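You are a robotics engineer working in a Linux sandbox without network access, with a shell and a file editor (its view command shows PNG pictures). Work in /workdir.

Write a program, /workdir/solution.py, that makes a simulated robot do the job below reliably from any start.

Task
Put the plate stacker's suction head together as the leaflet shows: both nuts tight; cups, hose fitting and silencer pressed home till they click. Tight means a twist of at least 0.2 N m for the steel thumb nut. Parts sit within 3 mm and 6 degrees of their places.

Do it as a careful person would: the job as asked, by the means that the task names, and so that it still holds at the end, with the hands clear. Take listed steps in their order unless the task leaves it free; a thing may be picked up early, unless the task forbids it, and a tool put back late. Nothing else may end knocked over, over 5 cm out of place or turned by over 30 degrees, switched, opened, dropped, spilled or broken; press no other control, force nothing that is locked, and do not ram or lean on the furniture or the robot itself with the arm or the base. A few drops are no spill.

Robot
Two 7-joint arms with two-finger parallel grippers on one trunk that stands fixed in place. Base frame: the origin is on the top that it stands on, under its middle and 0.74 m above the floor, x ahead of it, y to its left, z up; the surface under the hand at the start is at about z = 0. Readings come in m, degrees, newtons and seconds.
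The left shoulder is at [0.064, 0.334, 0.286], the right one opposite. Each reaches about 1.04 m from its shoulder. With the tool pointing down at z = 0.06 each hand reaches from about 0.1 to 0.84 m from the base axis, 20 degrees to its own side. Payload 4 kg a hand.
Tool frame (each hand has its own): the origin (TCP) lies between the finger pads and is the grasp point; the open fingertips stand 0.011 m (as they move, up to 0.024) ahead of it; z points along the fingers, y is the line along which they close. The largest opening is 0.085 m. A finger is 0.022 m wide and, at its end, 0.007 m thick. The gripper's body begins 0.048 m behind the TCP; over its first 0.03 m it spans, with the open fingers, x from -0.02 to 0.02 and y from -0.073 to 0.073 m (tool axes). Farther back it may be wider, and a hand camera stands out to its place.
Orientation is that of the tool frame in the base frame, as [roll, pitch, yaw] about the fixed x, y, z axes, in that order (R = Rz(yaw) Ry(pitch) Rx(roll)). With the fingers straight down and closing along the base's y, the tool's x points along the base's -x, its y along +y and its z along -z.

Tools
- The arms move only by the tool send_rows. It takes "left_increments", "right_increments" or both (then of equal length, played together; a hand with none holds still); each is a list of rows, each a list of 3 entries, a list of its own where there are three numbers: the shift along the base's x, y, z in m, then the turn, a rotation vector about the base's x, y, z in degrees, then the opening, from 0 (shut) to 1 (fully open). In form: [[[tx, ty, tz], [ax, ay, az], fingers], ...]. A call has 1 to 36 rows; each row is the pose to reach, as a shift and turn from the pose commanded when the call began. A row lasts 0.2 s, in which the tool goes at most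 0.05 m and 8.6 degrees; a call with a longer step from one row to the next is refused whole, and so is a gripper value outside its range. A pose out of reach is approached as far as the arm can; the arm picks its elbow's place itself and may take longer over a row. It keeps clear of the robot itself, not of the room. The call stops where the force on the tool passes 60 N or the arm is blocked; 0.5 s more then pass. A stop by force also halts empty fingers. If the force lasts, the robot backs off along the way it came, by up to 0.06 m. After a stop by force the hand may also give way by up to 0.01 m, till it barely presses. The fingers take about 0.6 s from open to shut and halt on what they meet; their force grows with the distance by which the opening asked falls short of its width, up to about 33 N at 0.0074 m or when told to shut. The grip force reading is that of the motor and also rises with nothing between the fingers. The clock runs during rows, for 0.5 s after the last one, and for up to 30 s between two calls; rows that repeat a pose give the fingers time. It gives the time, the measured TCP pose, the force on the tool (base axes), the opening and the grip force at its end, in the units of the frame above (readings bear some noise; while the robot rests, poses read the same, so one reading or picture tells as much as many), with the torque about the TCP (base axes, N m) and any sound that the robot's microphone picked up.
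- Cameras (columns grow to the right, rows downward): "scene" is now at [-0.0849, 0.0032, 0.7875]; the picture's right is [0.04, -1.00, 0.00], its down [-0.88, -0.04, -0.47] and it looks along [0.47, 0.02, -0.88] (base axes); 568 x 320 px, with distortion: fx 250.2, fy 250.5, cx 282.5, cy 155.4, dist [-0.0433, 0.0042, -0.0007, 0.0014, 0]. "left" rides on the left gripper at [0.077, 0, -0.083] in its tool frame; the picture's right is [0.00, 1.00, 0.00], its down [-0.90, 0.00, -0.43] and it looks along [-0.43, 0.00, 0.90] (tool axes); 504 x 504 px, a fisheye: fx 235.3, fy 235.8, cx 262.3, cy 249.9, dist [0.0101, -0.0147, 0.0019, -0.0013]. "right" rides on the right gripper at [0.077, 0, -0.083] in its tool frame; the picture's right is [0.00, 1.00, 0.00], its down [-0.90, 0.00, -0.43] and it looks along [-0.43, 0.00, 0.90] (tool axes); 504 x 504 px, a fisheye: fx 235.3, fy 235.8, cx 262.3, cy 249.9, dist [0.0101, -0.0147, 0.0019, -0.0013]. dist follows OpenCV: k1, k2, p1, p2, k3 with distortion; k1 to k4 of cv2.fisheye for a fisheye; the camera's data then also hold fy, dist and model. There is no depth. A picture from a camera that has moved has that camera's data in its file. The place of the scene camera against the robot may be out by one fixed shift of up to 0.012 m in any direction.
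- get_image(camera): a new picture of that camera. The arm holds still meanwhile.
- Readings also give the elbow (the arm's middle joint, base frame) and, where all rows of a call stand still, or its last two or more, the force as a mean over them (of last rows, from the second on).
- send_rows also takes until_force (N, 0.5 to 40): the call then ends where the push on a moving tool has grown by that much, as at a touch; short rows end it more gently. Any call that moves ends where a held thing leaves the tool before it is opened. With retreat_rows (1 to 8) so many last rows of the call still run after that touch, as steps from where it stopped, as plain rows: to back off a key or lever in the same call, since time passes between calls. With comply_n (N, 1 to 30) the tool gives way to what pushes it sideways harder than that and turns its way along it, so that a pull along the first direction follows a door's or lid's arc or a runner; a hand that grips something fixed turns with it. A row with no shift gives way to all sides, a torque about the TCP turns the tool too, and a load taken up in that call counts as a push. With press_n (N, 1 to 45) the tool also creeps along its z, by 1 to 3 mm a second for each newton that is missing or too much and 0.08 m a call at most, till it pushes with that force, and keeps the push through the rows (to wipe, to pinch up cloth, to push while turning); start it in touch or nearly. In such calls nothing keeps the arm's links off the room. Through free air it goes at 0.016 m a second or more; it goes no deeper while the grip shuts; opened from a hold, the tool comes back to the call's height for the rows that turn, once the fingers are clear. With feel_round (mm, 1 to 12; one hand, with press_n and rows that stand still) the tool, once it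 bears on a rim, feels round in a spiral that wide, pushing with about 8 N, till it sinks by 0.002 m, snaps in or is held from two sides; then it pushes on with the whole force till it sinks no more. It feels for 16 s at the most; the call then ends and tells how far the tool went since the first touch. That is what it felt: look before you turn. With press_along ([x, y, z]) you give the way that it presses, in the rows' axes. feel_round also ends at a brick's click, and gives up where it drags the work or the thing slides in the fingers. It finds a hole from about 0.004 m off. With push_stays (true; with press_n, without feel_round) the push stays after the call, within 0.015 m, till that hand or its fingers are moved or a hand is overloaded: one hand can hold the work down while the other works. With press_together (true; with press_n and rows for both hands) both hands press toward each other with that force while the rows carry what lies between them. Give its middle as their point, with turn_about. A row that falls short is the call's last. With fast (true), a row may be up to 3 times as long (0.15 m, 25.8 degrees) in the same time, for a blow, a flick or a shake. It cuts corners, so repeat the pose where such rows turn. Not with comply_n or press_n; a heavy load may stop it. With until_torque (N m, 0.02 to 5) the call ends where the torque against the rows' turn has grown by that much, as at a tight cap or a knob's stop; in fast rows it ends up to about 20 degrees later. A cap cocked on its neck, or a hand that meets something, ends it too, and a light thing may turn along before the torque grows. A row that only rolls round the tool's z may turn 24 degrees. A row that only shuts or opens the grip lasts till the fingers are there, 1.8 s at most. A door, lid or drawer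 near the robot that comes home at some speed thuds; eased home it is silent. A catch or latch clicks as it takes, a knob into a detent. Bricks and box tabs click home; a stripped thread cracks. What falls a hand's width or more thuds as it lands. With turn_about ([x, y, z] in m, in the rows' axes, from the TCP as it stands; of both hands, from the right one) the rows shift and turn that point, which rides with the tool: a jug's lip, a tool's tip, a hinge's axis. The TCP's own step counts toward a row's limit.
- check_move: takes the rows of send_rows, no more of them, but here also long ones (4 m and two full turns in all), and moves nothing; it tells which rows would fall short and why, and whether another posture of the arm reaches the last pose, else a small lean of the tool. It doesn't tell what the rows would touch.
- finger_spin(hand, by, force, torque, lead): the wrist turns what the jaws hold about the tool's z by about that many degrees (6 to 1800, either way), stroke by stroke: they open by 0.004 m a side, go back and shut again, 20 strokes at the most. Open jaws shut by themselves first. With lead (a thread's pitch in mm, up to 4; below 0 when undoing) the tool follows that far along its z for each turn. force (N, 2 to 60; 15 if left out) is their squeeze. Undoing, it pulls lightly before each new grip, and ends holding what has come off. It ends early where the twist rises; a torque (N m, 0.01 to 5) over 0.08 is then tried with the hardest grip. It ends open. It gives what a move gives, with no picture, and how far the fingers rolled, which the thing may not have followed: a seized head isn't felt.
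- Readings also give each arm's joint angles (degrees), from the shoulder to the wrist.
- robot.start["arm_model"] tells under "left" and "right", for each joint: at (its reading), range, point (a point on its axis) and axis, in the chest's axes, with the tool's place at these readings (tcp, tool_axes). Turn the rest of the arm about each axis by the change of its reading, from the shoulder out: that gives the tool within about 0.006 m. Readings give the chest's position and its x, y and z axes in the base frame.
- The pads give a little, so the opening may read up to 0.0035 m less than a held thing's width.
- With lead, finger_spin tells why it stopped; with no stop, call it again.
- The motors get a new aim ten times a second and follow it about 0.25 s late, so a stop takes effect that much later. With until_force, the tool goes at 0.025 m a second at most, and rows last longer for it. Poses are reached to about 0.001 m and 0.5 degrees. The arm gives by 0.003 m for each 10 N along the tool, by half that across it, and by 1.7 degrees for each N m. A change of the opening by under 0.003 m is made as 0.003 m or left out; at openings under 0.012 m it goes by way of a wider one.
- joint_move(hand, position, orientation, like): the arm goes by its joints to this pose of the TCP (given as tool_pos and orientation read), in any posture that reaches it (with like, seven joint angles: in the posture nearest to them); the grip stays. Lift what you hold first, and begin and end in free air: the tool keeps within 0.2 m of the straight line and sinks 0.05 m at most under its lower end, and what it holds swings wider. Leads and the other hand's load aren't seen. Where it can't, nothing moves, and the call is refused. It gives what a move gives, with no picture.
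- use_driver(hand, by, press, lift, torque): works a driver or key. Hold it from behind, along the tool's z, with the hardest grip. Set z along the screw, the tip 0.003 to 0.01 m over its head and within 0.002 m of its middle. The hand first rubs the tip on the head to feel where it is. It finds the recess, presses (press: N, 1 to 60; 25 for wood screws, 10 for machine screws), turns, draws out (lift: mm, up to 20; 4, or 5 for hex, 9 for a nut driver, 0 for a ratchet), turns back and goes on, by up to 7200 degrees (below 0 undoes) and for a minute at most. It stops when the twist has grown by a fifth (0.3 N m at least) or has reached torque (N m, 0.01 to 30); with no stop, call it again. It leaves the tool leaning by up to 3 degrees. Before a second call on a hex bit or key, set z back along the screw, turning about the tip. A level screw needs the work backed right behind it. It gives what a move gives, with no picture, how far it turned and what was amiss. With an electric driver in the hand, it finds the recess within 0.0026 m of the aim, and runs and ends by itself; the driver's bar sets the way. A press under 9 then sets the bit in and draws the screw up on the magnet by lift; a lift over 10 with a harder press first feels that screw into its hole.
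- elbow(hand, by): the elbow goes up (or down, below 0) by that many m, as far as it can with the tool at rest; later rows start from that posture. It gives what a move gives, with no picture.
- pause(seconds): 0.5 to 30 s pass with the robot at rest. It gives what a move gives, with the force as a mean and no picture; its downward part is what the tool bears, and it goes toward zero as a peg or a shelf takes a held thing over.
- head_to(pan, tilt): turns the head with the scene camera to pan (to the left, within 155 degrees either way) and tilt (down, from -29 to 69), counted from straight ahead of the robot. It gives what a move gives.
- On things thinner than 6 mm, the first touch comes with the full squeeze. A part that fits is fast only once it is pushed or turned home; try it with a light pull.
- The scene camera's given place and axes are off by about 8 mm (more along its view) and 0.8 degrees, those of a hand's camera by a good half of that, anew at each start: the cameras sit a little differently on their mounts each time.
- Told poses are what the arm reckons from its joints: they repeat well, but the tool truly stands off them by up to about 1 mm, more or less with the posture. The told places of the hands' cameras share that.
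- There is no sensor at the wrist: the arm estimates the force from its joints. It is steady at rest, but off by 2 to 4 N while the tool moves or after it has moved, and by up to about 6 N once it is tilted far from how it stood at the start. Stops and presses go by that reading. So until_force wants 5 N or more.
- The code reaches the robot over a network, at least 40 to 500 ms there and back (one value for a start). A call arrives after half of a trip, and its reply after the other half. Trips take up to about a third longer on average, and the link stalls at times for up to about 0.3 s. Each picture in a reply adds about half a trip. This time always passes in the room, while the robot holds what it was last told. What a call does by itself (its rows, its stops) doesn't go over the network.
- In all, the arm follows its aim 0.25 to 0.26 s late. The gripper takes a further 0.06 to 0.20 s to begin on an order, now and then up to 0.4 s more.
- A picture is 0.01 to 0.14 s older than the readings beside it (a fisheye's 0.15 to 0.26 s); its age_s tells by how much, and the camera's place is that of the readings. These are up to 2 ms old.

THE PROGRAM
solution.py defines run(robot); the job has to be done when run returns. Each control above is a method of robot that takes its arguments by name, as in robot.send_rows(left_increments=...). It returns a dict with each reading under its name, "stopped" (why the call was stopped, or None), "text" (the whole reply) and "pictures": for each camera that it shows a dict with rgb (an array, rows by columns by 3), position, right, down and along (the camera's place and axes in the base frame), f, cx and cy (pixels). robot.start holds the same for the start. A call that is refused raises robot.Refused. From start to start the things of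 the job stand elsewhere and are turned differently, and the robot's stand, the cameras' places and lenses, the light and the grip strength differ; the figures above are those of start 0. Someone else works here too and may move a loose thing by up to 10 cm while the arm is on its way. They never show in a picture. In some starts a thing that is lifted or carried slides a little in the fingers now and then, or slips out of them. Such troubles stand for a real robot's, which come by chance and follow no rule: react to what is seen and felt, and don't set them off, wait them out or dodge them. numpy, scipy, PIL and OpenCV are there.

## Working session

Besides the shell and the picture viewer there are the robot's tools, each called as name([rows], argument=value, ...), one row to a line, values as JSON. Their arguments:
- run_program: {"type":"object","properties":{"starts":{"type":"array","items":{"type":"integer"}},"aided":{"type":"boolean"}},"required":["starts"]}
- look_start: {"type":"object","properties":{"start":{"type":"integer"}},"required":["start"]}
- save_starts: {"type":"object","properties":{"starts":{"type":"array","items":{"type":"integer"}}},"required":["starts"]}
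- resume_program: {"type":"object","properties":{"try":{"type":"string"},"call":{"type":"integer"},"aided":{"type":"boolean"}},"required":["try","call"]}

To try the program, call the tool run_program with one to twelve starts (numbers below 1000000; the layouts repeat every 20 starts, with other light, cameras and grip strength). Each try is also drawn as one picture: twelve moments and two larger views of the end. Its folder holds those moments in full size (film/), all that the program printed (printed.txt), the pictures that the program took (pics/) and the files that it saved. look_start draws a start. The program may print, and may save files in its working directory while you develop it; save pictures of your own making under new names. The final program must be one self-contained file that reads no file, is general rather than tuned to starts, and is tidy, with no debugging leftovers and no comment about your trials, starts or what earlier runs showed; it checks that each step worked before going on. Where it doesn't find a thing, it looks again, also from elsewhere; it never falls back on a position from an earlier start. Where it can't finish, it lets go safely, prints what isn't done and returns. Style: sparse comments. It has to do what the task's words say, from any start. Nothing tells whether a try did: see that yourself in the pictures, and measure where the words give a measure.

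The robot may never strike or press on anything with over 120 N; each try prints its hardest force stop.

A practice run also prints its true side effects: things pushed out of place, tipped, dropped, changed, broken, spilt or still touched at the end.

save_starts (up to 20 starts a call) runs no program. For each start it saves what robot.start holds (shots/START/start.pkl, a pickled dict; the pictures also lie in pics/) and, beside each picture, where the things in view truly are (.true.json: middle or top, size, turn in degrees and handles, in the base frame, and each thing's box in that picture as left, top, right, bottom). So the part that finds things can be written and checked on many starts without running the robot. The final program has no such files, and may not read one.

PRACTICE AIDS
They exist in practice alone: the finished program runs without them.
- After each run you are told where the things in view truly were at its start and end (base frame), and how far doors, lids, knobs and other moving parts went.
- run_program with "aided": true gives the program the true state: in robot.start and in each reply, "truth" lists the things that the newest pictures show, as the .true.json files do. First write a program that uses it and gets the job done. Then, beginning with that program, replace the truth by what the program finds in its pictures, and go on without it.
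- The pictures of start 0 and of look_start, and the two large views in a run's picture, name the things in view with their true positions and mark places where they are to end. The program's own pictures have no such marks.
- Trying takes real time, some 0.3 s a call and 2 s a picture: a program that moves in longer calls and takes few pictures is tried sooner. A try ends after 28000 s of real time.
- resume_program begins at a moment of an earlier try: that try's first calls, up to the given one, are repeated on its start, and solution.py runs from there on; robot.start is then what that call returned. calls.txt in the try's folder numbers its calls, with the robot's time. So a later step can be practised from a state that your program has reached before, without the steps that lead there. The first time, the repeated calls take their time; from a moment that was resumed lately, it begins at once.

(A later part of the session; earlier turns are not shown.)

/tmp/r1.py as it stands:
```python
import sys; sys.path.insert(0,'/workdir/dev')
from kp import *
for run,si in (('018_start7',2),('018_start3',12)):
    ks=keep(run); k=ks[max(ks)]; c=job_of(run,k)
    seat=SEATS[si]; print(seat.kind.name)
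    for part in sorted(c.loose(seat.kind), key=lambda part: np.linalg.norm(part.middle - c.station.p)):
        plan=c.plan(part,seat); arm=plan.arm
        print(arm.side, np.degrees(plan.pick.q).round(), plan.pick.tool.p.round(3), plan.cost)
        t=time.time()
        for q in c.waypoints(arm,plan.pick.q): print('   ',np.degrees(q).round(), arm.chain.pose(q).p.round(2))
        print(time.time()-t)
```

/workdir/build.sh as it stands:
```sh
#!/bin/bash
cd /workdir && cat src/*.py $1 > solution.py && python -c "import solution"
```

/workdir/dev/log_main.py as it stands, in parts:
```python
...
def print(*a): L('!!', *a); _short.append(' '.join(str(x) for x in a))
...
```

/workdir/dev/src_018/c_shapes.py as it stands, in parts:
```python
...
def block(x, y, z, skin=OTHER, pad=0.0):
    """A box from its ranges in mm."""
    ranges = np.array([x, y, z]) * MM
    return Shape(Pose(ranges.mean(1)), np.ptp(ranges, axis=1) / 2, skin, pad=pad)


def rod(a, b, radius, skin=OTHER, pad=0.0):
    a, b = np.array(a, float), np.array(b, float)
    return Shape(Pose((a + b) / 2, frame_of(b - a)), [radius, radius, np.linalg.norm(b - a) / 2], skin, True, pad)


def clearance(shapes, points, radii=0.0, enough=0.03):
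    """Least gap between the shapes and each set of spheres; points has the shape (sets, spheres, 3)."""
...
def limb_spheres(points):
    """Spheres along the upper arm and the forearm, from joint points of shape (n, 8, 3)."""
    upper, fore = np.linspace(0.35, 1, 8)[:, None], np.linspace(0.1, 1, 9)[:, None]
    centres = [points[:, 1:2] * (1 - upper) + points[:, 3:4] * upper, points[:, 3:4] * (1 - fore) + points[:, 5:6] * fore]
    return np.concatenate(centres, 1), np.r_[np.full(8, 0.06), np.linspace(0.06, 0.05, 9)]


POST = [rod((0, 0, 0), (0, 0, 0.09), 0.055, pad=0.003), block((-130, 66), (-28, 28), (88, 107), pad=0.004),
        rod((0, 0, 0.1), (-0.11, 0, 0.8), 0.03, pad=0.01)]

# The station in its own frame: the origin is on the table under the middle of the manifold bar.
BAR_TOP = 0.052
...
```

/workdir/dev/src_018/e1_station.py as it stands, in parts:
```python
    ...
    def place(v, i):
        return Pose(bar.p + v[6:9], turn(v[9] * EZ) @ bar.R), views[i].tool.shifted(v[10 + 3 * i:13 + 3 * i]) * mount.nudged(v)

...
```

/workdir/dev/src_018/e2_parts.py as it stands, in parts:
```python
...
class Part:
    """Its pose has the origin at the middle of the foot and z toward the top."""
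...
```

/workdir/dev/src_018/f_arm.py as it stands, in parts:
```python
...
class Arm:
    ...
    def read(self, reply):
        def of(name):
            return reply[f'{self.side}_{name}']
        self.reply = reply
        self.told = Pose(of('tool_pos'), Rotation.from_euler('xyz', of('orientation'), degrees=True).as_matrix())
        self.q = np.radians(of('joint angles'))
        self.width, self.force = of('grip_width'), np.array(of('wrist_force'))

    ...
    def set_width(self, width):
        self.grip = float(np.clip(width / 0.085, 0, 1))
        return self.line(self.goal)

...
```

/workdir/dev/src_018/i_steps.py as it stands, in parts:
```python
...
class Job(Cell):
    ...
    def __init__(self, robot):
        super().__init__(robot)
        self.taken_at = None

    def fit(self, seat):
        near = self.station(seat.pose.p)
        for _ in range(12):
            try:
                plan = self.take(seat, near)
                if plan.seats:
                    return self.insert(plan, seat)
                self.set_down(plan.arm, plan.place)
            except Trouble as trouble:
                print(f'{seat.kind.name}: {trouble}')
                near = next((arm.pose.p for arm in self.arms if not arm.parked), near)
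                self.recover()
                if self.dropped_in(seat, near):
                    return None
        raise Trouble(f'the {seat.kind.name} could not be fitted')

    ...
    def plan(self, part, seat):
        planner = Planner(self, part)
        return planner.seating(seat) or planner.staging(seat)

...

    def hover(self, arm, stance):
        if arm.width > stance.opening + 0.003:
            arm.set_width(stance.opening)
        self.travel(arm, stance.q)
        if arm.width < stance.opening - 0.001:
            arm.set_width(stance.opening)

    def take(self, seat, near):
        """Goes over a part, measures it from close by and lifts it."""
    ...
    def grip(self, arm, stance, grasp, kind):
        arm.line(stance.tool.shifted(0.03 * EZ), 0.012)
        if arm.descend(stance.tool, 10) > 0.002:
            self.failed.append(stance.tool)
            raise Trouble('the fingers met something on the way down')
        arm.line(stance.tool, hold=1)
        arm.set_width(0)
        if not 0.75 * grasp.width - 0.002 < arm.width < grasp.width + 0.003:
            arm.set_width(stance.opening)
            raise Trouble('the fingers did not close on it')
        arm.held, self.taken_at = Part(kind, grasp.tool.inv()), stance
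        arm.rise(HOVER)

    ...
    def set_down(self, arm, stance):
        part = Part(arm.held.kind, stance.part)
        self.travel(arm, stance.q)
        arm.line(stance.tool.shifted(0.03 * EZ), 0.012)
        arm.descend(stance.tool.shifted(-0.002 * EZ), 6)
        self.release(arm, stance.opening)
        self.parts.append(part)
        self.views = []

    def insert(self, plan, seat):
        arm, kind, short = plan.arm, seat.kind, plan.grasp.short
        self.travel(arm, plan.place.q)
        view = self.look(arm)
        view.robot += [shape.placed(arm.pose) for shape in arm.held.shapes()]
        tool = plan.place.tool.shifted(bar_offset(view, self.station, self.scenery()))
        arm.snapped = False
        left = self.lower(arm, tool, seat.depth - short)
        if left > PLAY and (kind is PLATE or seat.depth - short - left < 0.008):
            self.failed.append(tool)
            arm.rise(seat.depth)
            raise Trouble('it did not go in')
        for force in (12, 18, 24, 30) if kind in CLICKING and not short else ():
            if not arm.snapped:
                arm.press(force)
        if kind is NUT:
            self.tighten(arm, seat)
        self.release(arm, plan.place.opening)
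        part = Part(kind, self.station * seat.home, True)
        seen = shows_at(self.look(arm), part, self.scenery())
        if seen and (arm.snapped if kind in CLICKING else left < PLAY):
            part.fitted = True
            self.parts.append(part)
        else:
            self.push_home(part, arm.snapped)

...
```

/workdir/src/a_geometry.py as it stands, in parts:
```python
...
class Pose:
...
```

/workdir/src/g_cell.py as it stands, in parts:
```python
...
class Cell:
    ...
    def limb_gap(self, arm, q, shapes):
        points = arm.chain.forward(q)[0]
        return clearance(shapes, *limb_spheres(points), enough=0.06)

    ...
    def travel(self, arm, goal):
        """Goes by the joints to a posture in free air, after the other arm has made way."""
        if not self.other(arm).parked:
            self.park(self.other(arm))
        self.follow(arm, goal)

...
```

```bash
cd /workdir && python - <<'E'
p='src/g_cell.py'; s=open(p).read()
s=s.replace("return clearance(shapes, *limb_spheres(points), enough=0.06)","return clearance(shapes + [BEHIND_POST], *limb_spheres(points), enough=0.06)")
open(p,'w').write(s)
p='src/c_shapes.py'; s=open(p).read()
s=s.replace("rod((0, 0, 0.1), (-0.11, 0, 0.8), 0.03, pad=0.01)]\n","rod((0, 0, 0.1), (-0.11, 0, 0.8), 0.03, pad=0.01)]\nBEHIND_POST = block((-900, -100), (-1, 1), (0, 1200))\n")
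open(p,'w').write(s)
E
./build.sh dev/log_main.py; python /tmp/r1.py
```

```text
guide bush
left [  82.   64.  -52.   91.   74.   96. -161.] [ 0.094 -0.142  0.027] 5.425078100119495
    [-37.  17. -19.  96.  23.  88. -50.] [0.32 0.54 0.29]
    [  11.   35.  -38.   91.   45.   96. -100.] [0.45 0.25 0.25]
    [  60.   52.  -57.   87.   68.  104. -151.] [ 0.25 -0.1   0.2 ]
    [  82.   64.  -52.   91.   74.   96. -161.] [ 0.09 -0.14  0.08]
0.1289660930633545
left [  91.   41.   -0.   87.    0.   52. -136.] [ 0.053 -0.195  0.049] 1.6094861640059177
    [-26.  14.  -0.  96.   0.  71. -45.] [0.42 0.51 0.28]
    [ 32.  28.  -0.  91.   0.  61. -90.] [0.46 0.08 0.2 ]
    [  91.   41.   -0.   87.    0.   52. -136.] [ 0.05 -0.2   0.1 ]
0.06142306327819824
left [ 78.  43. -26.  92.  13.  62. -33.] [-0.002 -0.09   0.048] 2.0743517192566743
    [-31.  14.  -9.  97.   4.  74. -11.] [0.39 0.48 0.27]
    [ 24.  29. -18.  95.   8.  68. -22.] [0.39 0.1  0.19]
    [ 78.  43. -26.  92.  13.  62. -33.] [-0.   -0.09  0.1 ]
0.0467987060546875
suction cup
left [  75.   71.    0.   19.   -0.   89. -135.] [ 0.248 -0.358  0.057] 0.8821800443105996
    [-35.   0.   0.  78.  -0. 102.   0.] [0.31 0.51 0.46]
    [ 20.  36.   0.  49.  -0.  96. -67.] [0.59 0.14 0.35]
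    [  75.   71.    0.   19.   -0.   89. -135.] [ 0.25 -0.36  0.11]
0.2233877182006836
right [-30.  18.   2. 135. -12.  41. -18.] [ 0.252 -0.405  0.056] 1.2456994675629947
    [-30.  18.   2. 135. -12.  41. -18.] [ 0.25 -0.41  0.11]
0.028014421463012695
right [-38.  20.   1. 131.  -8.  43. -14.] [ 0.251 -0.446  0.056] 1.1930215906040416
    [-38.  20.   1. 131.  -8.  43. -14.] [ 0.25 -0.45  0.11]
0.0270388126373291
right [-40.  14.  -0. 139.   0.  27. -51.] [ 0.248 -0.484  0.057] 1.0531562970643669
    [-40.  14.  -0. 139.   0.  27. -51.] [ 0.25 -0.48  0.11]
0.03130173683166504
```

```bash
cd /workdir && python - <<'E'
p='src/i_steps.py'; s=open(p).read()
s=s.replace("        self.taken_at = None\n","        self.taken_at, self.attempt = None, Pose()\n")
s=s.replace("""                print(f'{seat.kind.name}: {trouble}')
""","""                print(f'{seat.kind.name}: {trouble}')
                self.failed.append(self.attempt)
""")
s=s.replace("""    def hover(self, arm, stance):
        if arm.width > stance.opening + 0.003:
            arm.set_width(stance.opening)
        self.travel(arm, stance.q)
        if arm.width < stance.opening - 0.001:
            arm.set_width(stance.opening)
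""","""    def hover(self, arm, stance):
        self.attempt = stance.tool
        if not arm.held and arm.width > stance.opening + 0.003:
            arm.set_width(stance.opening)
        self.travel(arm, stance.q)
        if not arm.held and arm.width < stance.opening - 0.001:
            arm.set_width(stance.opening)
""")
s=s.replace("            self.failed.append(stance.tool)\n","").replace("            self.failed.append(tool)\n","")
s=s.replace("""        part = Part(arm.held.kind, stance.part)
        self.travel(arm, stance.q)""","""        part = Part(arm.held.kind, stance.part)
        self.hover(arm, stance)""").replace("        self.travel(arm, plan.place.q)","        self.hover(arm, plan.place)")
open(p,'w').write(s)
E
./build.sh dev/log_main.py
```

```text
(no output)
```

run_program(starts=[1,5,9,12,13,16,17,18,19,3,7,2], aided=true)

```text
start 1: the program ran to its end; ended at 1362 s after 479 calls; force stops 0; side effects: none; picture: runs/019_start1/film.png
truly, at the start (base frame, m): guide bush middle [0.112, 0.015, 0.016], turned -148.0 degrees; plunger stem middle [0.294, 0.103, 0.039], turned -90.0 degrees; guide bush middle [0.166, -0.242, 0.016], turned 144.0 degrees; plunger stem middle [0.294, 0.061, 0.039], turned -90.0 degrees; guide bush middle [0.248, 0.175, 0.016], turned -37.0 degrees; plunger stem middle [0.294, 0.019, 0.039], turned -90.0 degrees; guide bush middle [0.387, -0.179, 0.016], turned -23.0 degrees; plunger stem middle [0.294, -0.023, 0.039], turned -90.0 degrees; dust filter middle [0.471, -0.493, 0.019], turned -94.0 degrees; keeper plate middle [0.39, 0.02, 0.015], turned -90.0 degrees; suction cup middle [0.26, -0.455, 0.031], turned -96.0 degrees; suction cup middle [0.248, -0.499, 0.031],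 turned -90.0 degrees; suction cup middle [0.248, -0.541, 0.031], turned -90.0 degrees; suction cup middle [0.248, -0.583, 0.031], turned -90.0 degrees; steel thumb nut middle [0.484, -0.419, 0.008], turned -74.0 degrees; steel thumb nut middle [0.276, -0.666, 0.008], turned 83.0 degrees
truly, at the end (base frame, m): plunger stem middle [0.273, -0.275, 0.068], turned -45.0 degrees; plunger stem middle [0.273, -0.204, 0.068], turned -120.0 degrees; plunger stem middle [0.307, -0.276, 0.068], turned -120.0 degrees; plunger stem middle [0.307, -0.204, 0.068], turned -120.0 degrees; keeper plate middle [0.289, -0.24, 0.069], turned -90.0 degrees; suction cup middle [0.261, -0.457, 0.031], turned -95.0 degrees; suction cup middle [0.248, -0.499, 0.031], turned -90.0 degrees; suction cup middle [0.248, -0.541, 0.031], turned -90.0 degrees; suction cup middle [0.248, -0.583, 0.031], turned -90.0 degrees; steel thumb nut middle [0.29, -0.162, 0.08], turned -11.0 degrees; steel thumb nut middle [0.29, -0.318, 0.08], turned 83.0 degrees; hose fitting middle [0.206, -0.232, 0.008], turned -30.0 degrees; silencer middle [0.39, -0.243, 0.009], turned 88.0 degrees; small positive plate middle [0.305, 0.727, 0.058], turned 90.0 degrees; red bus bar middle [0.21, 0.78, 0.008], turned -90.0 degrees
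suction cup: the fingers did not close on it
suction cup: the fingers did not close on it
suction cup: the fingers did not close on it
suction cup: the fingers did not close on it
suction cup: the fingers did not close on it
suction cup: the fingers did not close on it
suction cup: the fingers did not close on it
suction cup: the fingers did not close on it
suction cup: the fingers did not close on it
suction cup: the fingers did not close on it
Stopped: the suction cup could not be fitted.
Not done: suction cup, suction cup, suction cup, suction cup, hose fitting, silencer. | t 1362 calls 479 real 1183 cpu 93

start 5: the program ran to its end; ended at 2216 s after 777 calls; force stops 0; side effects: none; picture: runs/019_start5/film.png
truly, at the start (base frame, m): guide bush middle [0.189, 0.161, 0.016], turned -175.0 degrees; plunger stem middle [0.294, 0.403, 0.039], turned -90.0 degrees; guide bush middle [0.332, 0.464, 0.016], turned 125.0 degrees; plunger stem middle [0.294, 0.361, 0.039], turned -90.0 degrees; guide bush middle [0.373, 0.122, 0.016], turned -31.0 degrees; plunger stem middle [0.294, 0.319, 0.039], turned -90.0 degrees; guide bush middle [0.379, 0.191, 0.016], turned 37.0 degrees; plunger stem middle [0.294, 0.277, 0.039], turned -90.0 degrees; dust filter middle [0.482, -0.187, 0.019], turned 21.0 degrees; keeper plate middle [0.39, 0.32, 0.015], turned -90.0 degrees; suction cup middle [0.248, -0.157, 0.031], turned -90.0 degrees; suction cup middle [0.248, -0.199, 0.031], turned -90.0 degrees; suction cup middle [0.248, -0.241, 0.031], turned -90.0 degrees; suction cup middle [0.248, -0.283, 0.031], turned -90.0 degrees; steel thumb nut middle [0.478, 0.073, 0.008], turned -40.0 degrees; steel thumb nut middle [0.406, -0.027,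 0.008], turned -64.0 degrees
truly, at the end (base frame, m): guide bush middle [0.307, 0.024, 0.045], turned 142.0 degrees; plunger stem middle [0.273, 0.024, 0.068], turned -90.0 degrees; plunger stem middle [0.274, 0.096, 0.068], turned -45.0 degrees; plunger stem middle [0.307, 0.024, 0.068], turned -45.0 degrees; plunger stem middle [0.307, 0.096, 0.068], turned -105.0 degrees; keeper plate middle [0.29, 0.06, 0.07], turned -90.0 degrees; suction cup middle [0.248, -0.157, 0.031], turned -90.0 degrees; suction cup middle [0.248, -0.199, 0.031], turned -90.0 degrees; suction cup middle [0.248, -0.241, 0.031], turned -90.0 degrees; suction cup middle [0.248, -0.283, 0.031], turned -90.0 degrees; steel thumb nut middle [0.287, 0.113, 0.08], turned 86.0 degrees; steel thumb nut middle [0.29, 0.138, 0.08], turned -107.0 degrees; hose fitting middle [0.171, -0.047, 0.008], turned -81.0 degrees; silencer middle [0.186, 0.104, 0.008], turned 172.0 degrees
thumb nut: it did not go in
thumb nut: it did not go in
thumb nut: it did not go in
thumb nut: it did not go in
thumb nut: it did not go in
thumb nut: it did not go in
thumb nut: it did not go in
thumb nut: it does not get tight
thumb nut: the fingers did not close on it
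thumb nut: none was found that can be taken
Stopped: the thumb nut could not be fitted.
Not done: thumb nut, thumb nut, suction cup, suction cup, suction cup, suction cup, hose fitting, silencer. | t 2216 calls 776 real 1840 cpu 129

start 9: the program ran to its end; ended at 1282 s after 434 calls; force stops 0; side effects: none; picture: runs/019_start9/film.png
truly, at the start (base frame, m): guide bush middle [0.14, -0.097, 0.016], turned 140.0 degrees; plunger stem middle [0.294, 0.153, 0.039], turned -90.0 degrees; guide bush middle [0.457, -0.05, 0.016], turned -79.0 degrees; plunger stem middle [0.294, 0.111, 0.039], turned -90.0 degrees; guide bush middle [0.181, 0.022, 0.016], turned -90.0 degrees; plunger stem middle [0.294, 0.069, 0.039], turned -90.0 degrees; guide bush middle [0.135, 0.093, 0.016], turned -84.0 degrees; plunger stem middle [0.294, 0.027, 0.039], turned -90.0 degrees; dust filter middle [0.331, -0.597, 0.019], turned -136.0 degrees; keeper plate middle [0.39, 0.07, 0.015], turned -90.0 degrees; suction cup middle [0.248, -0.407, 0.031], turned -90.0 degrees; suction cup middle [0.248, -0.449, 0.031], turned -90.0 degrees; suction cup middle [0.248, -0.491, 0.031], turned -90.0 degrees; suction cup middle [0.248, -0.533, 0.031], turned -90.0 degrees; steel thumb nut middle [0.448, -0.502, 0.008], turned -111.0 degrees; steel thumb nut middle [0.408, -0.343, 0.008], turned 25.0 degrees
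truly, at the end (base frame, m): plunger stem middle [0.273, -0.226, 0.068], turned 180.0 degrees; plunger stem middle [0.273, -0.153, 0.068], turned -150.0 degrees; guide bush middle [0.273, -0.154, 0.045], turned -180.0 degrees; guide bush middle [0.273, -0.226, 0.045], turned -69.0 degrees; plunger stem middle [0.308, -0.154, 0.068], turned -89.0 degrees; keeper plate middle [0.29, -0.19, 0.069], turned -90.0 degrees; suction cup middle [0.308, -0.154, 0.102], turned 0.0 degrees; suction cup middle [0.307, -0.226, 0.102], turned -15.0 degrees; suction cup middle [0.273, -0.153, 0.102], turned -45.0 degrees; suction cup middle [0.273, -0.226, 0.102], turned -45.0 degrees; steel thumb nut middle [0.29, -0.268, 0.08], turned -121.0 degrees; steel thumb nut middle [0.29, -0.112, 0.08], turned -1.0 degrees; hose fitting middle [0.29, -0.071, 0.058], turned 67.0 degrees; silencer middle [0.29, -0.309, 0.062], turned -30.0 degrees
The suction head is assembled. | t 1282 calls 434 real 1133 cpu 76

start 12: the program ran to its end; ended at 655 s after 335 calls; force stops 0; side effects: none; picture: runs/019_start12/film.png
truly, at the start (base frame, m): guide bush middle [0.167, 0.268, 0.016], turned -122.0 degrees; plunger stem middle [0.294, 0.303, 0.039], turned -90.0 degrees; guide bush middle [0.159, 0.165, 0.016], turned -128.0 degrees; plunger stem middle [0.294, 0.261, 0.039], turned -90.0 degrees; guide bush middle [0.448, 0.4, 0.016], turned 133.0 degrees; plunger stem middle [0.294, 0.219, 0.039], turned -90.0 degrees; guide bush middle [0.402, -0.002, 0.016], turned -92.0 degrees; plunger stem middle [0.294, 0.177, 0.039], turned -90.0 degrees; dust filter middle [0.195, -0.093, 0.019], turned -38.0 degrees; keeper plate middle [0.39, 0.22, 0.015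], turned -90.0 degrees; suction cup middle [0.248, -0.257, 0.031], turned -90.0 degrees; suction cup middle [0.248, -0.299, 0.031], turned -90.0 degrees; suction cup middle [0.248, -0.341, 0.031], turned -90.0 degrees; suction cup middle [0.248, -0.383, 0.031], turned -90.0 degrees; steel thumb nut middle [0.383, -0.137, 0.008], turned 171.0 degrees; steel thumb nut middle [0.457, -0.222, 0.008], turned -39.0 degrees
truly, at the end (base frame, m): guide bush middle [0.273, -0.004, 0.045], turned -98.0 degrees; plunger stem middle [0.354, 0.205, 0.008], turned 159.0 degrees; guide bush middle [0.307, -0.077, 0.045], turned 172.0 degrees; plunger stem middle [0.272, -0.004, 0.068], turned -105.0 degrees; guide bush middle [0.273, -0.076, 0.045], turned 127.0 degrees; plunger stem middle [0.306, -0.077, 0.068], turned -90.0 degrees; guide bush middle [0.307, -0.004, 0.045], turned -83.0 degrees; plunger stem middle [0.307, -0.004, 0.068], turned -135.0 degrees; dust filter middle [0.29, -0.041, 0.047], turned -160.0 degrees; keeper plate middle [0.391, 0.22, 0.015], turned -90.0 degrees; suction cup middle [0.248, -0.257, 0.031], turned -90.0 degrees; suction cup middle [0.248, -0.299, 0.031], turned -90.0 degrees; suction cup middle [0.248, -0.341, 0.031], turned -90.0 degrees; suction cup middle [0.248, -0.383, 0.031], turned -90.0 degrees; steel thumb nut middle [0.383, -0.137, 0.008], turned 171.0 degrees; steel thumb nut middle [0.457, -0.222, 0.008], turned -39.0 degrees
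plunger stem: none was found that can be taken
plunger stem: none was found that can be taken
plunger stem: none was found that can be taken
plunger stem: none was found that can be taken
plunger stem: none was found that can be taken
plunger stem: none was found that can be taken
plunger stem: none was found that can be taken
plunger stem: none was found that can be taken
plunger stem: none was found that can be taken
plunger stem: none was found that can be taken
Stopped: the plunger stem could not be fitted.
Not done: plunger stem, keeper plate, thumb nut, thumb nut, suction cup, suction cup, suction cup, suction cup, hose fitting, silencer. | t 655 calls 333 real 702 cpu 136

start 13: the program ran to its end; ended at 1292 s after 463 calls; force stops 0; side effects: none; picture: runs/019_start13/film.png
truly, at the start (base frame, m): guide bush middle [0.486, 0.18, 0.016], turned -75.0 degrees; plunger stem middle [0.294, 0.303, 0.039], turned -90.0 degrees; guide bush middle [0.411, -0.094, 0.016], turned -79.0 degrees; plunger stem middle [0.294, 0.261, 0.039], turned -90.0 degrees; guide bush middle [0.321, 0.376, 0.016], turned 103.0 degrees; plunger stem middle [0.294, 0.219, 0.039], turned -90.0 degrees; guide bush middle [0.133, 0.259, 0.016], turned -148.0 degrees; plunger stem middle [0.294, 0.177, 0.039], turned -90.0 degrees; dust filter middle [0.333, -0.5, 0.019], turned 23.0 degrees; keeper plate middle [0.39, 0.22, 0.015], turned -90.0 degrees; suction cup middle [0.248, -0.257, 0.031], turned -90.0 degrees; suction cup middle [0.248, -0.299, 0.031], turned -90.0 degrees; suction cup middle [0.248, -0.341, 0.031], turned -90.0 degrees; suction cup middle [0.248, -0.383, 0.031], turned -90.0 degrees; steel thumb nut middle [0.196, -0.167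, 0.008], turned -33.0 degrees; steel thumb nut middle [0.384, -0.221, 0.008], turned -112.0 degrees
truly, at the end (base frame, m): guide bush middle [0.273, -0.076, 0.045], turned 103.0 degrees; plunger stem middle [0.307, -0.076, 0.068], turned -90.0 degrees; keeper plate middle [0.289, -0.039, 0.069], turned -90.0 degrees; suction cup middle [0.308, -0.004, 0.102], turned -45.0 degrees; suction cup middle [0.307, -0.076, 0.102], turned -45.0 degrees; suction cup middle [0.274, -0.004, 0.102], turned -45.0 degrees; suction cup middle [0.273, -0.076, 0.102], turned -135.0 degrees; steel thumb nut middle [0.29, 0.038, 0.08], turned -64.0 degrees; steel thumb nut middle [0.29, -0.118, 0.08], turned -124.0 degrees; hose fitting middle [0.29, 0.079, 0.058], turned 67.0 degrees; silencer middle [0.29, -0.159, 0.062], turned -119.0 degrees
guide bush: it is not where it was seen
The suction head is assembled. | t 1292 calls 463 real 1144 cpu 69

start 16: the program ran to its end; ended at 1392 s after 429 calls; force stops 0; side effects: none; picture: runs/019_start16/film.png
truly, at the start (base frame, m): guide bush middle [0.344, 0.343, 0.016], turned 1.0 degrees; plunger stem middle [0.294, 0.303, 0.039], turned -90.0 degrees; guide bush middle [0.098, 0.243, 0.016], turned 53.0 degrees; plunger stem middle [0.294, 0.261, 0.039], turned -90.0 degrees; guide bush middle [0.332, 0.21, 0.016], turned -4.0 degrees; plunger stem middle [0.294, 0.219, 0.039], turned -90.0 degrees; guide bush middle [0.123, -0.093, 0.016], turned -31.0 degrees; plunger stem middle [0.294, 0.177, 0.039], turned -90.0 degrees; dust filter middle [0.326, -0.336, 0.019], turned -74.0 degrees; keeper plate middle [0.39, 0.22, 0.015], turned -90.0 degrees; suction cup middle [0.248, -0.257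, 0.031], turned -90.0 degrees; suction cup middle [0.248, -0.299, 0.031], turned -90.0 degrees; suction cup middle [0.248, -0.341, 0.031], turned -90.0 degrees; suction cup middle [0.248, -0.383, 0.031], turned -90.0 degrees; steel thumb nut middle [0.458, -0.211, 0.008], turned 164.0 degrees; steel thumb nut middle [0.198, -0.248, 0.008], turned -40.0 degrees
truly, at the end (base frame, m): plunger stem middle [0.274, -0.076, 0.068], turned -45.0 degrees; plunger stem middle [0.273, -0.005, 0.068], turned -60.0 degrees; guide bush middle [0.307, -0.076, 0.045], turned -33.0 degrees; plunger stem middle [0.307, -0.076, 0.068], turned -75.0 degrees; guide bush middle [0.307, -0.004, 0.045], turned -83.0 degrees; plunger stem middle [0.307, -0.005, 0.068], turned -75.0 degrees; dust filter middle [0.29, -0.04, 0.047], turned -59.0 degrees; keeper plate middle [0.29, -0.04, 0.069], turned -91.0 degrees; suction cup middle [0.307, -0.005, 0.102], turned -105.0 degrees; suction cup middle [0.307, -0.076, 0.102], turned -105.0 degrees; suction cup middle [0.273, -0.005, 0.102], turned 0.0 degrees; suction cup middle [0.274, -0.076, 0.102], turned -150.0 degrees; steel thumb nut middle [0.29, -0.118, 0.08], turned 80.0 degrees; steel thumb nut middle [0.29, 0.038, 0.08], turned -4.0 degrees; hose fitting middle [0.29, 0.079, 0.058], turned 67.0 degrees; silencer middle [0.29, -0.159, 0.062], turned -14.0 degrees
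The suction head is assembled. | t 1392 calls 429 real 1155 cpu 54

start 17: the program ran to its end; ended at 1343 s after 473 calls; force stops 0; side effects: none; picture: runs/019_start17/film.png
truly, at the start (base frame, m): guide bush middle [0.176, 0.196, 0.016], turned -30.0 degrees; plunger stem middle [0.244, 0.453, 0.039], turned -90.0 degrees; guide bush middle [0.291, 0.082, 0.024], turned 105.0 degrees; plunger stem middle [0.244, 0.411, 0.039], turned -90.0 degrees; guide bush middle [0.131, -0.015, 0.016], turned 37.0 degrees; plunger stem middle [0.244, 0.369, 0.039], turned -90.0 degrees; guide bush middle [0.394, 0.106, 0.016], turned 131.0 degrees; plunger stem middle [0.244, 0.327, 0.039], turned -90.0 degrees; dust filter middle [0.33, 0.133, 0.019], turned -23.0 degrees; keeper plate middle [0.34, 0.37, 0.015], turned -90.0 degrees; suction cup middle [0.198, -0.107, 0.031], turned -90.0 degrees; suction cup middle [0.198, -0.149, 0.031], turned -90.0 degrees; suction cup middle [0.198, -0.191, 0.031], turned -90.0 degrees; suction cup middle [0.198, -0.233, 0.031], turned -90.0 degrees; steel thumb nut middle [0.42, 0.048, 0.008], turned -81.0 degrees; steel thumb nut middle [0.393, -0.292, 0.008], turned 105.0 degrees
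truly, at the end (base frame, m): plunger stem middle [0.223, 0.074, 0.068], turned -165.0 degrees; keeper plate middle [0.24, 0.11, 0.069], turned -91.0 degrees; suction cup middle [0.258, 0.146, 0.102], turned -45.0 degrees; suction cup middle [0.258, 0.074, 0.102], turned -45.0 degrees; suction cup middle [0.223, 0.146, 0.102], turned -135.0 degrees; suction cup middle [0.223, 0.074, 0.102], turned -30.0 degrees; steel thumb nut middle [0.24, 0.188, 0.08], turned -156.0 degrees; steel thumb nut middle [0.24, 0.032, 0.08], turned 159.0 degrees; hose fitting middle [0.24, 0.229, 0.058], turned -22.0 degrees; silencer middle [0.24, -0.009, 0.062], turned -62.0 degrees
guide bush: it slipped out of the fingers
hose fitting: it slipped out of the fingers
The suction head is assembled. | t 1343 calls 471 real 1228 cpu 128

start 18: the program ran to its end; ended at 1860 s after 571 calls; force stops 0; side effects: none; picture: runs/019_start18/film.png
truly, at the start (base frame, m): guide bush middle [0.057, 0.579, 0.016], turned 154.0 degrees; plunger stem middle [0.244, 0.553, 0.039], turned -90.0 degrees; guide bush middle [0.515, 0.428, 0.016], turned -5.0 degrees; plunger stem middle [0.244, 0.511, 0.039], turned -90.0 degrees; guide bush middle [0.119, 0.219, 0.016], turned -118.0 degrees; plunger stem middle [0.244, 0.469, 0.039], turned -90.0 degrees; guide bush middle [0.114, 0.162, 0.016], turned -18.0 degrees; plunger stem middle [0.244, 0.427, 0.039], turned -90.0 degrees; dust filter middle [0.077, 0.048, 0.019], turned 0.0 degrees; keeper plate middle [0.34, 0.47, 0.015], turned -90.0 degrees; suction cup middle [0.198, -0.007, 0.031], turned -90.0 degrees; suction cup middle [0.198, -0.049, 0.031], turned -90.0 degrees; suction cup middle [0.198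, -0.091, 0.031], turned -90.0 degrees; suction cup middle [0.222, -0.135, 0.031], turned -83.0 degrees; steel thumb nut middle [0.117, -0.166, 0.008], turned 21.0 degrees; steel thumb nut middle [0.305, -0.113, 0.008], turned -171.0 degrees
truly, at the end (base frame, m): plunger stem middle [0.223, 0.174, 0.068], turned -105.0 degrees; plunger stem middle [0.223, 0.246, 0.068], turned -150.0 degrees; plunger stem middle [0.257, 0.174, 0.068], turned -120.0 degrees; keeper plate middle [0.239, 0.21, 0.069], turned 90.0 degrees; suction cup middle [0.258, 0.246, 0.102], turned -90.0 degrees; suction cup middle [0.257, 0.174, 0.102], turned -30.0 degrees; suction cup middle [0.223, 0.246, 0.102], turned -165.0 degrees; suction cup middle [0.226, -0.134, 0.031], turned -85.0 degrees; steel thumb nut middle [0.24, 0.132, 0.08], turned -6.0 degrees; steel thumb nut middle [0.24, 0.288, 0.08], turned 125.0 degrees; hose fitting middle [0.299, 0.197, 0.014], turned -34.0 degrees; silencer middle [0.343, 0.241, 0.008], turned -69.0 degrees
suction cup: the fingers did not close on it
suction cup: the fingers did not close on it
suction cup: the fingers did not close on it
suction cup: the fingers did not close on it
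suction cup: the fingers did not close on it
suction cup: the fingers did not close on it
suction cup: the fingers did not close on it
suction cup: the fingers did not close on it
suction cup: the fingers did not close on it
suction cup: the fingers did not close on it
Stopped: the suction cup could not be fitted.
Not done: suction cup, hose fitting, silencer. | t 1860 calls 571 real 1472 cpu 85

start 19: the program ran to its end; ended at 14 s after 6 calls; force stops 0; side effects: none; picture: runs/019_start19/film.png
truly, at the start (base frame, m): guide bush middle [0.306, -0.093, 0.024], turned 84.0 degrees; plunger stem middle [0.294, 0.103, 0.039], turned -90.0 degrees; guide bush middle [0.102, -0.158, 0.016], turned 100.0 degrees; plunger stem middle [0.294, 0.061, 0.039], turned -90.0 degrees; guide bush middle [0.104, 0.093, 0.016], turned -83.0 degrees; plunger stem middle [0.294, 0.019, 0.039], turned -90.0 degrees; guide bush middle [0.176, -0.089, 0.016], turned 0.0 degrees; plunger stem middle [0.294, -0.023, 0.039], turned -90.0 degrees; dust filter middle [0.194, -0.704, 0.019], turned 109.0 degrees; keeper plate middle [0.39, 0.02, 0.015], turned -90.0 degrees; suction cup middle [0.248, -0.457, 0.031], turned -90.0 degrees; suction cup middle [0.248, -0.499, 0.031], turned -90.0 degrees; suction cup middle [0.248, -0.541, 0.031], turned -90.0 degrees; suction cup middle [0.248, -0.583, 0.031], turned -90.0 degrees; steel thumb nut middle [0.189, -0.37, 0.008], turned 20.0 degrees; steel thumb nut middle [0.177, -0.61, 0.008], turned 153.0 degrees
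truly, at the end (base frame, m): guide bush middle [0.306, -0.093, 0.024], turned 84.0 degrees; plunger stem middle [0.294, 0.103, 0.039], turned -90.0 degrees; guide bush middle [0.102, -0.158, 0.016], turned 100.0 degrees; plunger stem middle [0.294, 0.061, 0.039], turned -90.0 degrees; guide bush middle [0.104, 0.093, 0.016], turned -83.0 degrees; plunger stem middle [0.294, 0.019, 0.039], turned -90.0 degrees; guide bush middle [0.176, -0.089, 0.016], turned 0.0 degrees; plunger stem middle [0.294, -0.023, 0.039], turned -90.0 degrees; dust filter middle [0.194, -0.704, 0.019], turned 109.0 degrees; keeper plate middle [0.39, 0.02, 0.015], turned -90.0 degrees; suction cup middle [0.248, -0.457, 0.031], turned -90.0 degrees; suction cup middle [0.248, -0.499, 0.031], turned -90.0 degrees; suction cup middle [0.248, -0.541, 0.031], turned -90.0 degrees; suction cup middle [0.248, -0.583, 0.031], turned -90.0 degrees; steel thumb nut middle [0.189, -0.37, 0.008], turned 20.0 degrees; steel thumb nut middle [0.177, -0.61, 0.008], turned 153.0 degrees
Stopped: stopped (left hand): the arm was blocked; the commanded pose is now the measured one.
Not done: dust filter, guide bush, guide bush, guide bush, guide bush, plunger stem, plunger stem, plunger stem, plunger stem, keeper plate, thumb nut, thumb nut, suction cup, suction cup, suction cup, suction cup, hose fitting, silencer. | t 14 calls 6 real 10 cpu 1

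start 3: the program ran to its end; ended at 1618 s after 493 calls; force stops 0; side effects: none; picture: runs/019_start3/film.png
truly, at the start (base frame, m): guide bush middle [0.153, 0.022, 0.016], turned -80.0 degrees; plunger stem middle [0.294, 0.203, 0.039], turned -90.0 degrees; guide bush middle [0.168, -0.078, 0.016], turned 171.0 degrees; plunger stem middle [0.294, 0.161, 0.039], turned -90.0 degrees; guide bush middle [0.433, -0.036, 0.016], turned 55.0 degrees; plunger stem middle [0.294, 0.119, 0.039], turned -90.0 degrees; guide bush middle [0.337, -0.016, 0.024], turned 82.0 degrees; plunger stem middle [0.294, 0.077, 0.039], turned -90.0 degrees; dust filter middle [0.167, -0.196, 0.019], turned 36.0 degrees; keeper plate middle [0.39, 0.12, 0.015], turned -90.0 degrees; suction cup middle [0.248, -0.357, 0.031], turned -90.0 degrees; suction cup middle [0.248, -0.399, 0.031], turned -90.0 degrees; suction cup middle [0.248, -0.441, 0.031], turned -90.0 degrees; suction cup middle [0.248, -0.483, 0.031], turned -90.0 degrees; steel thumb nut middle [0.462, -0.103, 0.008], turned 102.0 degrees; steel thumb nut middle [0.36, -0.405, 0.008], turned 124.0 degrees
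truly, at the end (base frame, m): guide bush middle [0.273, -0.176, 0.045], turned -7.0 degrees; plunger stem middle [0.273, -0.176, 0.068], turned -180.0 degrees; plunger stem middle [0.273, -0.105, 0.068], turned -150.0 degrees; guide bush middle [0.273, -0.105, 0.045], turned 84.0 degrees; plunger stem middle [0.307, -0.177, 0.068], turned -150.0 degrees; plunger stem middle [0.307, -0.105, 0.068], turned -120.0 degrees; keeper plate middle [0.289, -0.141, 0.069], turned -90.0 degrees; suction cup middle [0.307, -0.105, 0.102], turned -45.0 degrees; suction cup middle [0.307, -0.177, 0.102], turned -105.0 degrees; suction cup middle [0.273, -0.105, 0.102], turned -150.0 degrees; suction cup middle [0.273, -0.176, 0.102], turned 60.0 degrees; steel thumb nut middle [0.29, -0.062, 0.08], turned 89.0 degrees; steel thumb nut middle [0.29, -0.218, 0.08], turned 111.0 degrees; hose fitting middle [0.29, -0.021, 0.058], turned 52.0 degrees; silencer middle [0.14, -0.11, 0.009], turned -91.0 degrees
silencer: none was found that can be taken
silencer: none was found that can be taken
silencer: none was found that can be taken
silencer: there is no way to take it
silencer: there is no clear way for the right arm
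silencer: there is no clear way for the right arm
silencer: there is no clear way for the right arm
silencer: there is no clear way for the right arm
silencer: there is no clear way for the right arm
silencer: there is no clear way for the right arm
Stopped: the silencer could not be fitted.
Not done: silencer. | t 1618 calls 493 real 1552 cpu 286

start 7: the program ran to its end; ended at 1630 s after 544 calls; force stops 0; side effects: none; picture: runs/019_start7/film.png
truly, at the start (base frame, m): guide bush middle [0.12, -0.14, 0.009], turned 109.0 degrees; plunger stem middle [0.194, 0.103, 0.039], turned -90.0 degrees; guide bush middle [-0.005, -0.084, 0.016], turned 87.0 degrees; plunger stem middle [0.194, 0.061, 0.039], turned -90.0 degrees; guide bush middle [0.141, -0.219, 0.024], turned -82.0 degrees; plunger stem middle [0.194, 0.019, 0.039], turned -90.0 degrees; guide bush middle [0.054, -0.195, 0.016], turned -111.0 degrees; plunger stem middle [0.194, -0.023, 0.039], turned -90.0 degrees; dust filter middle [0.324, -0.168, 0.019], turned 149.0 degrees; keeper plate middle [0.29, 0.02, 0.015], turned -90.0 degrees; suction cup middle [0.166, -0.455, 0.031], turned -92.0 degrees; suction cup middle [0.148, -0.499, 0.031], turned -90.0 degrees; suction cup middle [0.148, -0.541, 0.031], turned -90.0 degrees; suction cup middle [0.162, -0.586, 0.031], turned -86.0 degrees; steel thumb nut middle [-0.009, -0.229, 0.008], turned 27.0 degrees; steel thumb nut middle [0.059, -0.588, 0.008], turned -114.0 degrees
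truly, at the end (base frame, m): plunger stem middle [0.173, -0.276, 0.068], turned -60.0 degrees; plunger stem middle [0.173, -0.204, 0.068], turned -135.0 degrees; plunger stem middle [0.207, -0.276, 0.068], turned -165.0 degrees; plunger stem middle [0.207, -0.204, 0.068], turned -120.0 degrees; keeper plate middle [0.19, -0.24, 0.069], turned -90.0 degrees; suction cup middle [0.166, -0.454, 0.031], turned -90.0 degrees; suction cup middle [0.148, -0.499, 0.031], turned -90.0 degrees; suction cup middle [0.148, -0.541, 0.031], turned -90.0 degrees; suction cup middle [0.162, -0.586, 0.031], turned -86.0 degrees; steel thumb nut middle [0.19, -0.162, 0.08], turned -117.0 degrees; steel thumb nut middle [0.19, -0.318, 0.08], turned 41.0 degrees; hose fitting middle [0.287, -0.424, 0.008], turned -95.0 degrees; silencer middle [0.315, -0.565, 0.009], turned 106.0 degrees
suction cup: the fingers did not close on it
suction cup: the fingers did not close on it
suction cup: the fingers did not close on it
suction cup: the fingers did not close on it
suction cup: the fingers did not close on it
suction cup: the fingers did not close on it
suction cup: the fingers did not close on it
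suction cup: the fingers did not close on it
suction cup: the fingers did not close on it
suction cup: the fingers did not close on it
Stopped: the suction cup could not be fitted.
Not done: suction cup, suction cup, suction cup, suction cup, hose fitting, silencer. | t 1630 calls 543 real 1383 cpu 138

start 2: the program ran to its end; ended at 1417 s after 525 calls; force stops 0; side effects: none; picture: runs/019_start2/film.png
truly, at the start (base frame, m): guide bush middle [0.337, 0.045, 0.024], turned -88.0 degrees; plunger stem middle [0.294, 0.403, 0.039], turned -90.0 degrees; guide bush middle [0.381, 0.147, 0.016], turned -7.0 degrees; plunger stem middle [0.294, 0.361, 0.039], turned -90.0 degrees; guide bush middle [0.072, 0.227, 0.016], turned 50.0 degrees; plunger stem middle [0.294, 0.319, 0.039], turned -90.0 degrees; guide bush middle [0.181, 0.236, 0.016], turned 77.0 degrees; plunger stem middle [0.294, 0.277, 0.039], turned -90.0 degrees; dust filter middle [0.144, -0.224, 0.019], turned 153.0 degrees; keeper plate middle [0.39, 0.32, 0.015], turned -90.0 degrees; suction cup middle [0.248, -0.157, 0.031], turned -90.0 degrees; suction cup middle [0.248, -0.199, 0.031], turned -90.0 degrees; suction cup middle [0.248, -0.241, 0.031], turned -90.0 degrees; suction cup middle [0.264, -0.284, 0.031], turned -91.0 degrees; steel thumb nut middle [0.444, -0.254, 0.008], turned -159.0 degrees; steel thumb nut middle [0.09, -0.234, 0.008], turned 47.0 degrees
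truly, at the end (base frame, m): plunger stem middle [0.274, 0.023, 0.068], turned -105.0 degrees; keeper plate middle [0.29, 0.06, 0.069], turned -91.0 degrees; suction cup middle [0.308, 0.096, 0.102], turned -90.0 degrees; suction cup middle [0.308, 0.024, 0.102], turned -90.0 degrees; suction cup middle [0.273, 0.096, 0.102], turned -30.0 degrees; suction cup middle [0.265, -0.285, 0.031], turned -90.0 degrees; steel thumb nut middle [0.29, -0.018, 0.08], turned 111.0 degrees; steel thumb nut middle [0.29, 0.138, 0.08], turned -85.0 degrees; hose fitting middle [0.433, -0.036, 0.008], turned -23.0 degrees; silencer middle [0.208, -0.351, 0.009], turned -150.0 degrees
suction cup: the fingers did not close on it
suction cup: the fingers did not close on it
suction cup: the fingers did not close on it
suction cup: the fingers did not close on it
suction cup: the fingers did not close on it
suction cup: the fingers did not close on it
suction cup: the fingers did not close on it
suction cup: the fingers did not close on it
suction cup: the fingers did not close on it
suction cup: the fingers did not close on it
Stopped: the suction cup could not be fitted.
Not done: suction cup, hose fitting, silencer. | t 1416 calls 525 real 1254 cpu 80
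```

```bash
cd /workdir
grep -n -A22 '== suction cup' runs/019_start1/log.txt | head -50 | cut -c1-170; echo; cat runs/019_start19/log.txt | cut -c1-250; cat runs/019_start19/calls.txt | cut -c1-250
```

```text
292:== suction cup [17.0, 36.0, 91.0] cpu 40
293-   plan right seats True tilt 0 short 0.0 low 13.0 open 42 cost 1.2
294-  c317 t1061 r send_rows  p[-30.3, -214.4, 107.2] F[-1.0, 0.0, -0.0] w41.6 
295-  c318 pic 60 right
296-   measured suction cup [-29.4, -215.0, 31.1] tilt 0 share 0.54 truth-belief [0.5, -0.7, -0.1] tilt 0
297-   plan right seats True tilt 0 short 0.0 low 13.0 open 42 cost 1.0
298-  c320 t1065 r send_rows  p[-29.5, -215.0, 87.0] F[1.0, -1.0, -1.0] w41.6 
299-  c321 t1068 r send_rows {'until_force': 10} p[-29.9, -214.6, 56.5] F[0.0, -0.0, -1.0] w41.6 
300-  c322 t1068 r send_rows  p[-29.8, -214.9, 56.7] F[0.0, -0.0, -1.0] w41.6 
301-  c323 t1070 r send_rows  p[-29.8, -214.8, 57.0] F[0.0, -0.0, 0.0] w17.9 
302-  c324 t1071 r send_rows  p[-29.8, -214.8, 56.9] F[0.0, -0.0, -1.0] w42.4 
303-!! suction cup: the fingers did not close on it
304-  c325 t1072 r send_rows  p[-29.6, -214.5, 97.0] F[-1.0, -0.0, -2.0] w42.4 
305-  c327 t1076 r send_rows  p[2.4, -209.9, 176.3] F[-1.0, -1.0, -0.0] w84.8 
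306-  c328 pic 61 right
307-   plan right seats True tilt 0 short 0.0 low 13.0 open 42 cost 1.1
308-  c329 t1079 r send_rows  p[2.3, -209.9, 176.3] F[-1.0, -1.0, -0.0] w42.4 
309-  c331 pic 62 right
310-   measured suction cup [-29.3, -215.8, 31.1] tilt 0 share 0.58 truth-belief [0.4, -0.9, -0.1] tilt 0
311-   plan right seats True tilt 0 short 0.0 low 13.0 open 42 cost 0.9
312-  c333 t1086 r send_rows  p[-29.5, -215.3, 87.2] F[-1.0, 2.0, -1.0] w42.4 
313-  c334 t1089 r send_rows {'until_force': 10} p[-29.6, -215.8, 57.0] F[0.0, -1.0, -1.0] w42.4 
314-  c335 t1090 r send_rows  p[-29.6, -215.8, 57.0] F[0.0, -0.0, -2.0] w42.4 

  c3 t9 l joint_mov  p F[-12.0, 4.0, 5.0] w84.4 {'stopped': 'stopped (left hand): the arm was blocked', 'stops so far': '1'}
!! Stopped: stopped (left hand): the arm was blocked; the commanded pose is now the measured one.
  c4 t11 l send_rows  p F[-6.0, -1.0, -2.0] w84.7 {'stops so far': '1'}
  c5 t12 l joint_mov  p F[-10.0, 3.0, 4.0] w84.4 {'stopped': 'stopped (left hand): the arm was blocked (hand on something outside)', 'stops so far': '2'}
  c6 t14 r joint_mov  p F[1.0, -0.0, 1.0] w85.1 {'stops so far': '2'}
!! Not done: dust filter, guide bush, guide bush, guide bush, guide bush, plunger stem, plunger stem, plunger stem, plunger stem, keeper plate, thumb nut, thumb nut, suction cup, suction cup, suction cup, suction cup, hose fitting, silencer.
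1 3.0 s joint_move
2 6.2 s joint_move
3 9.3 s joint_move
4 10.7 s send_rows
5 12.5 s joint_move
6 13.9 s joint_move
```

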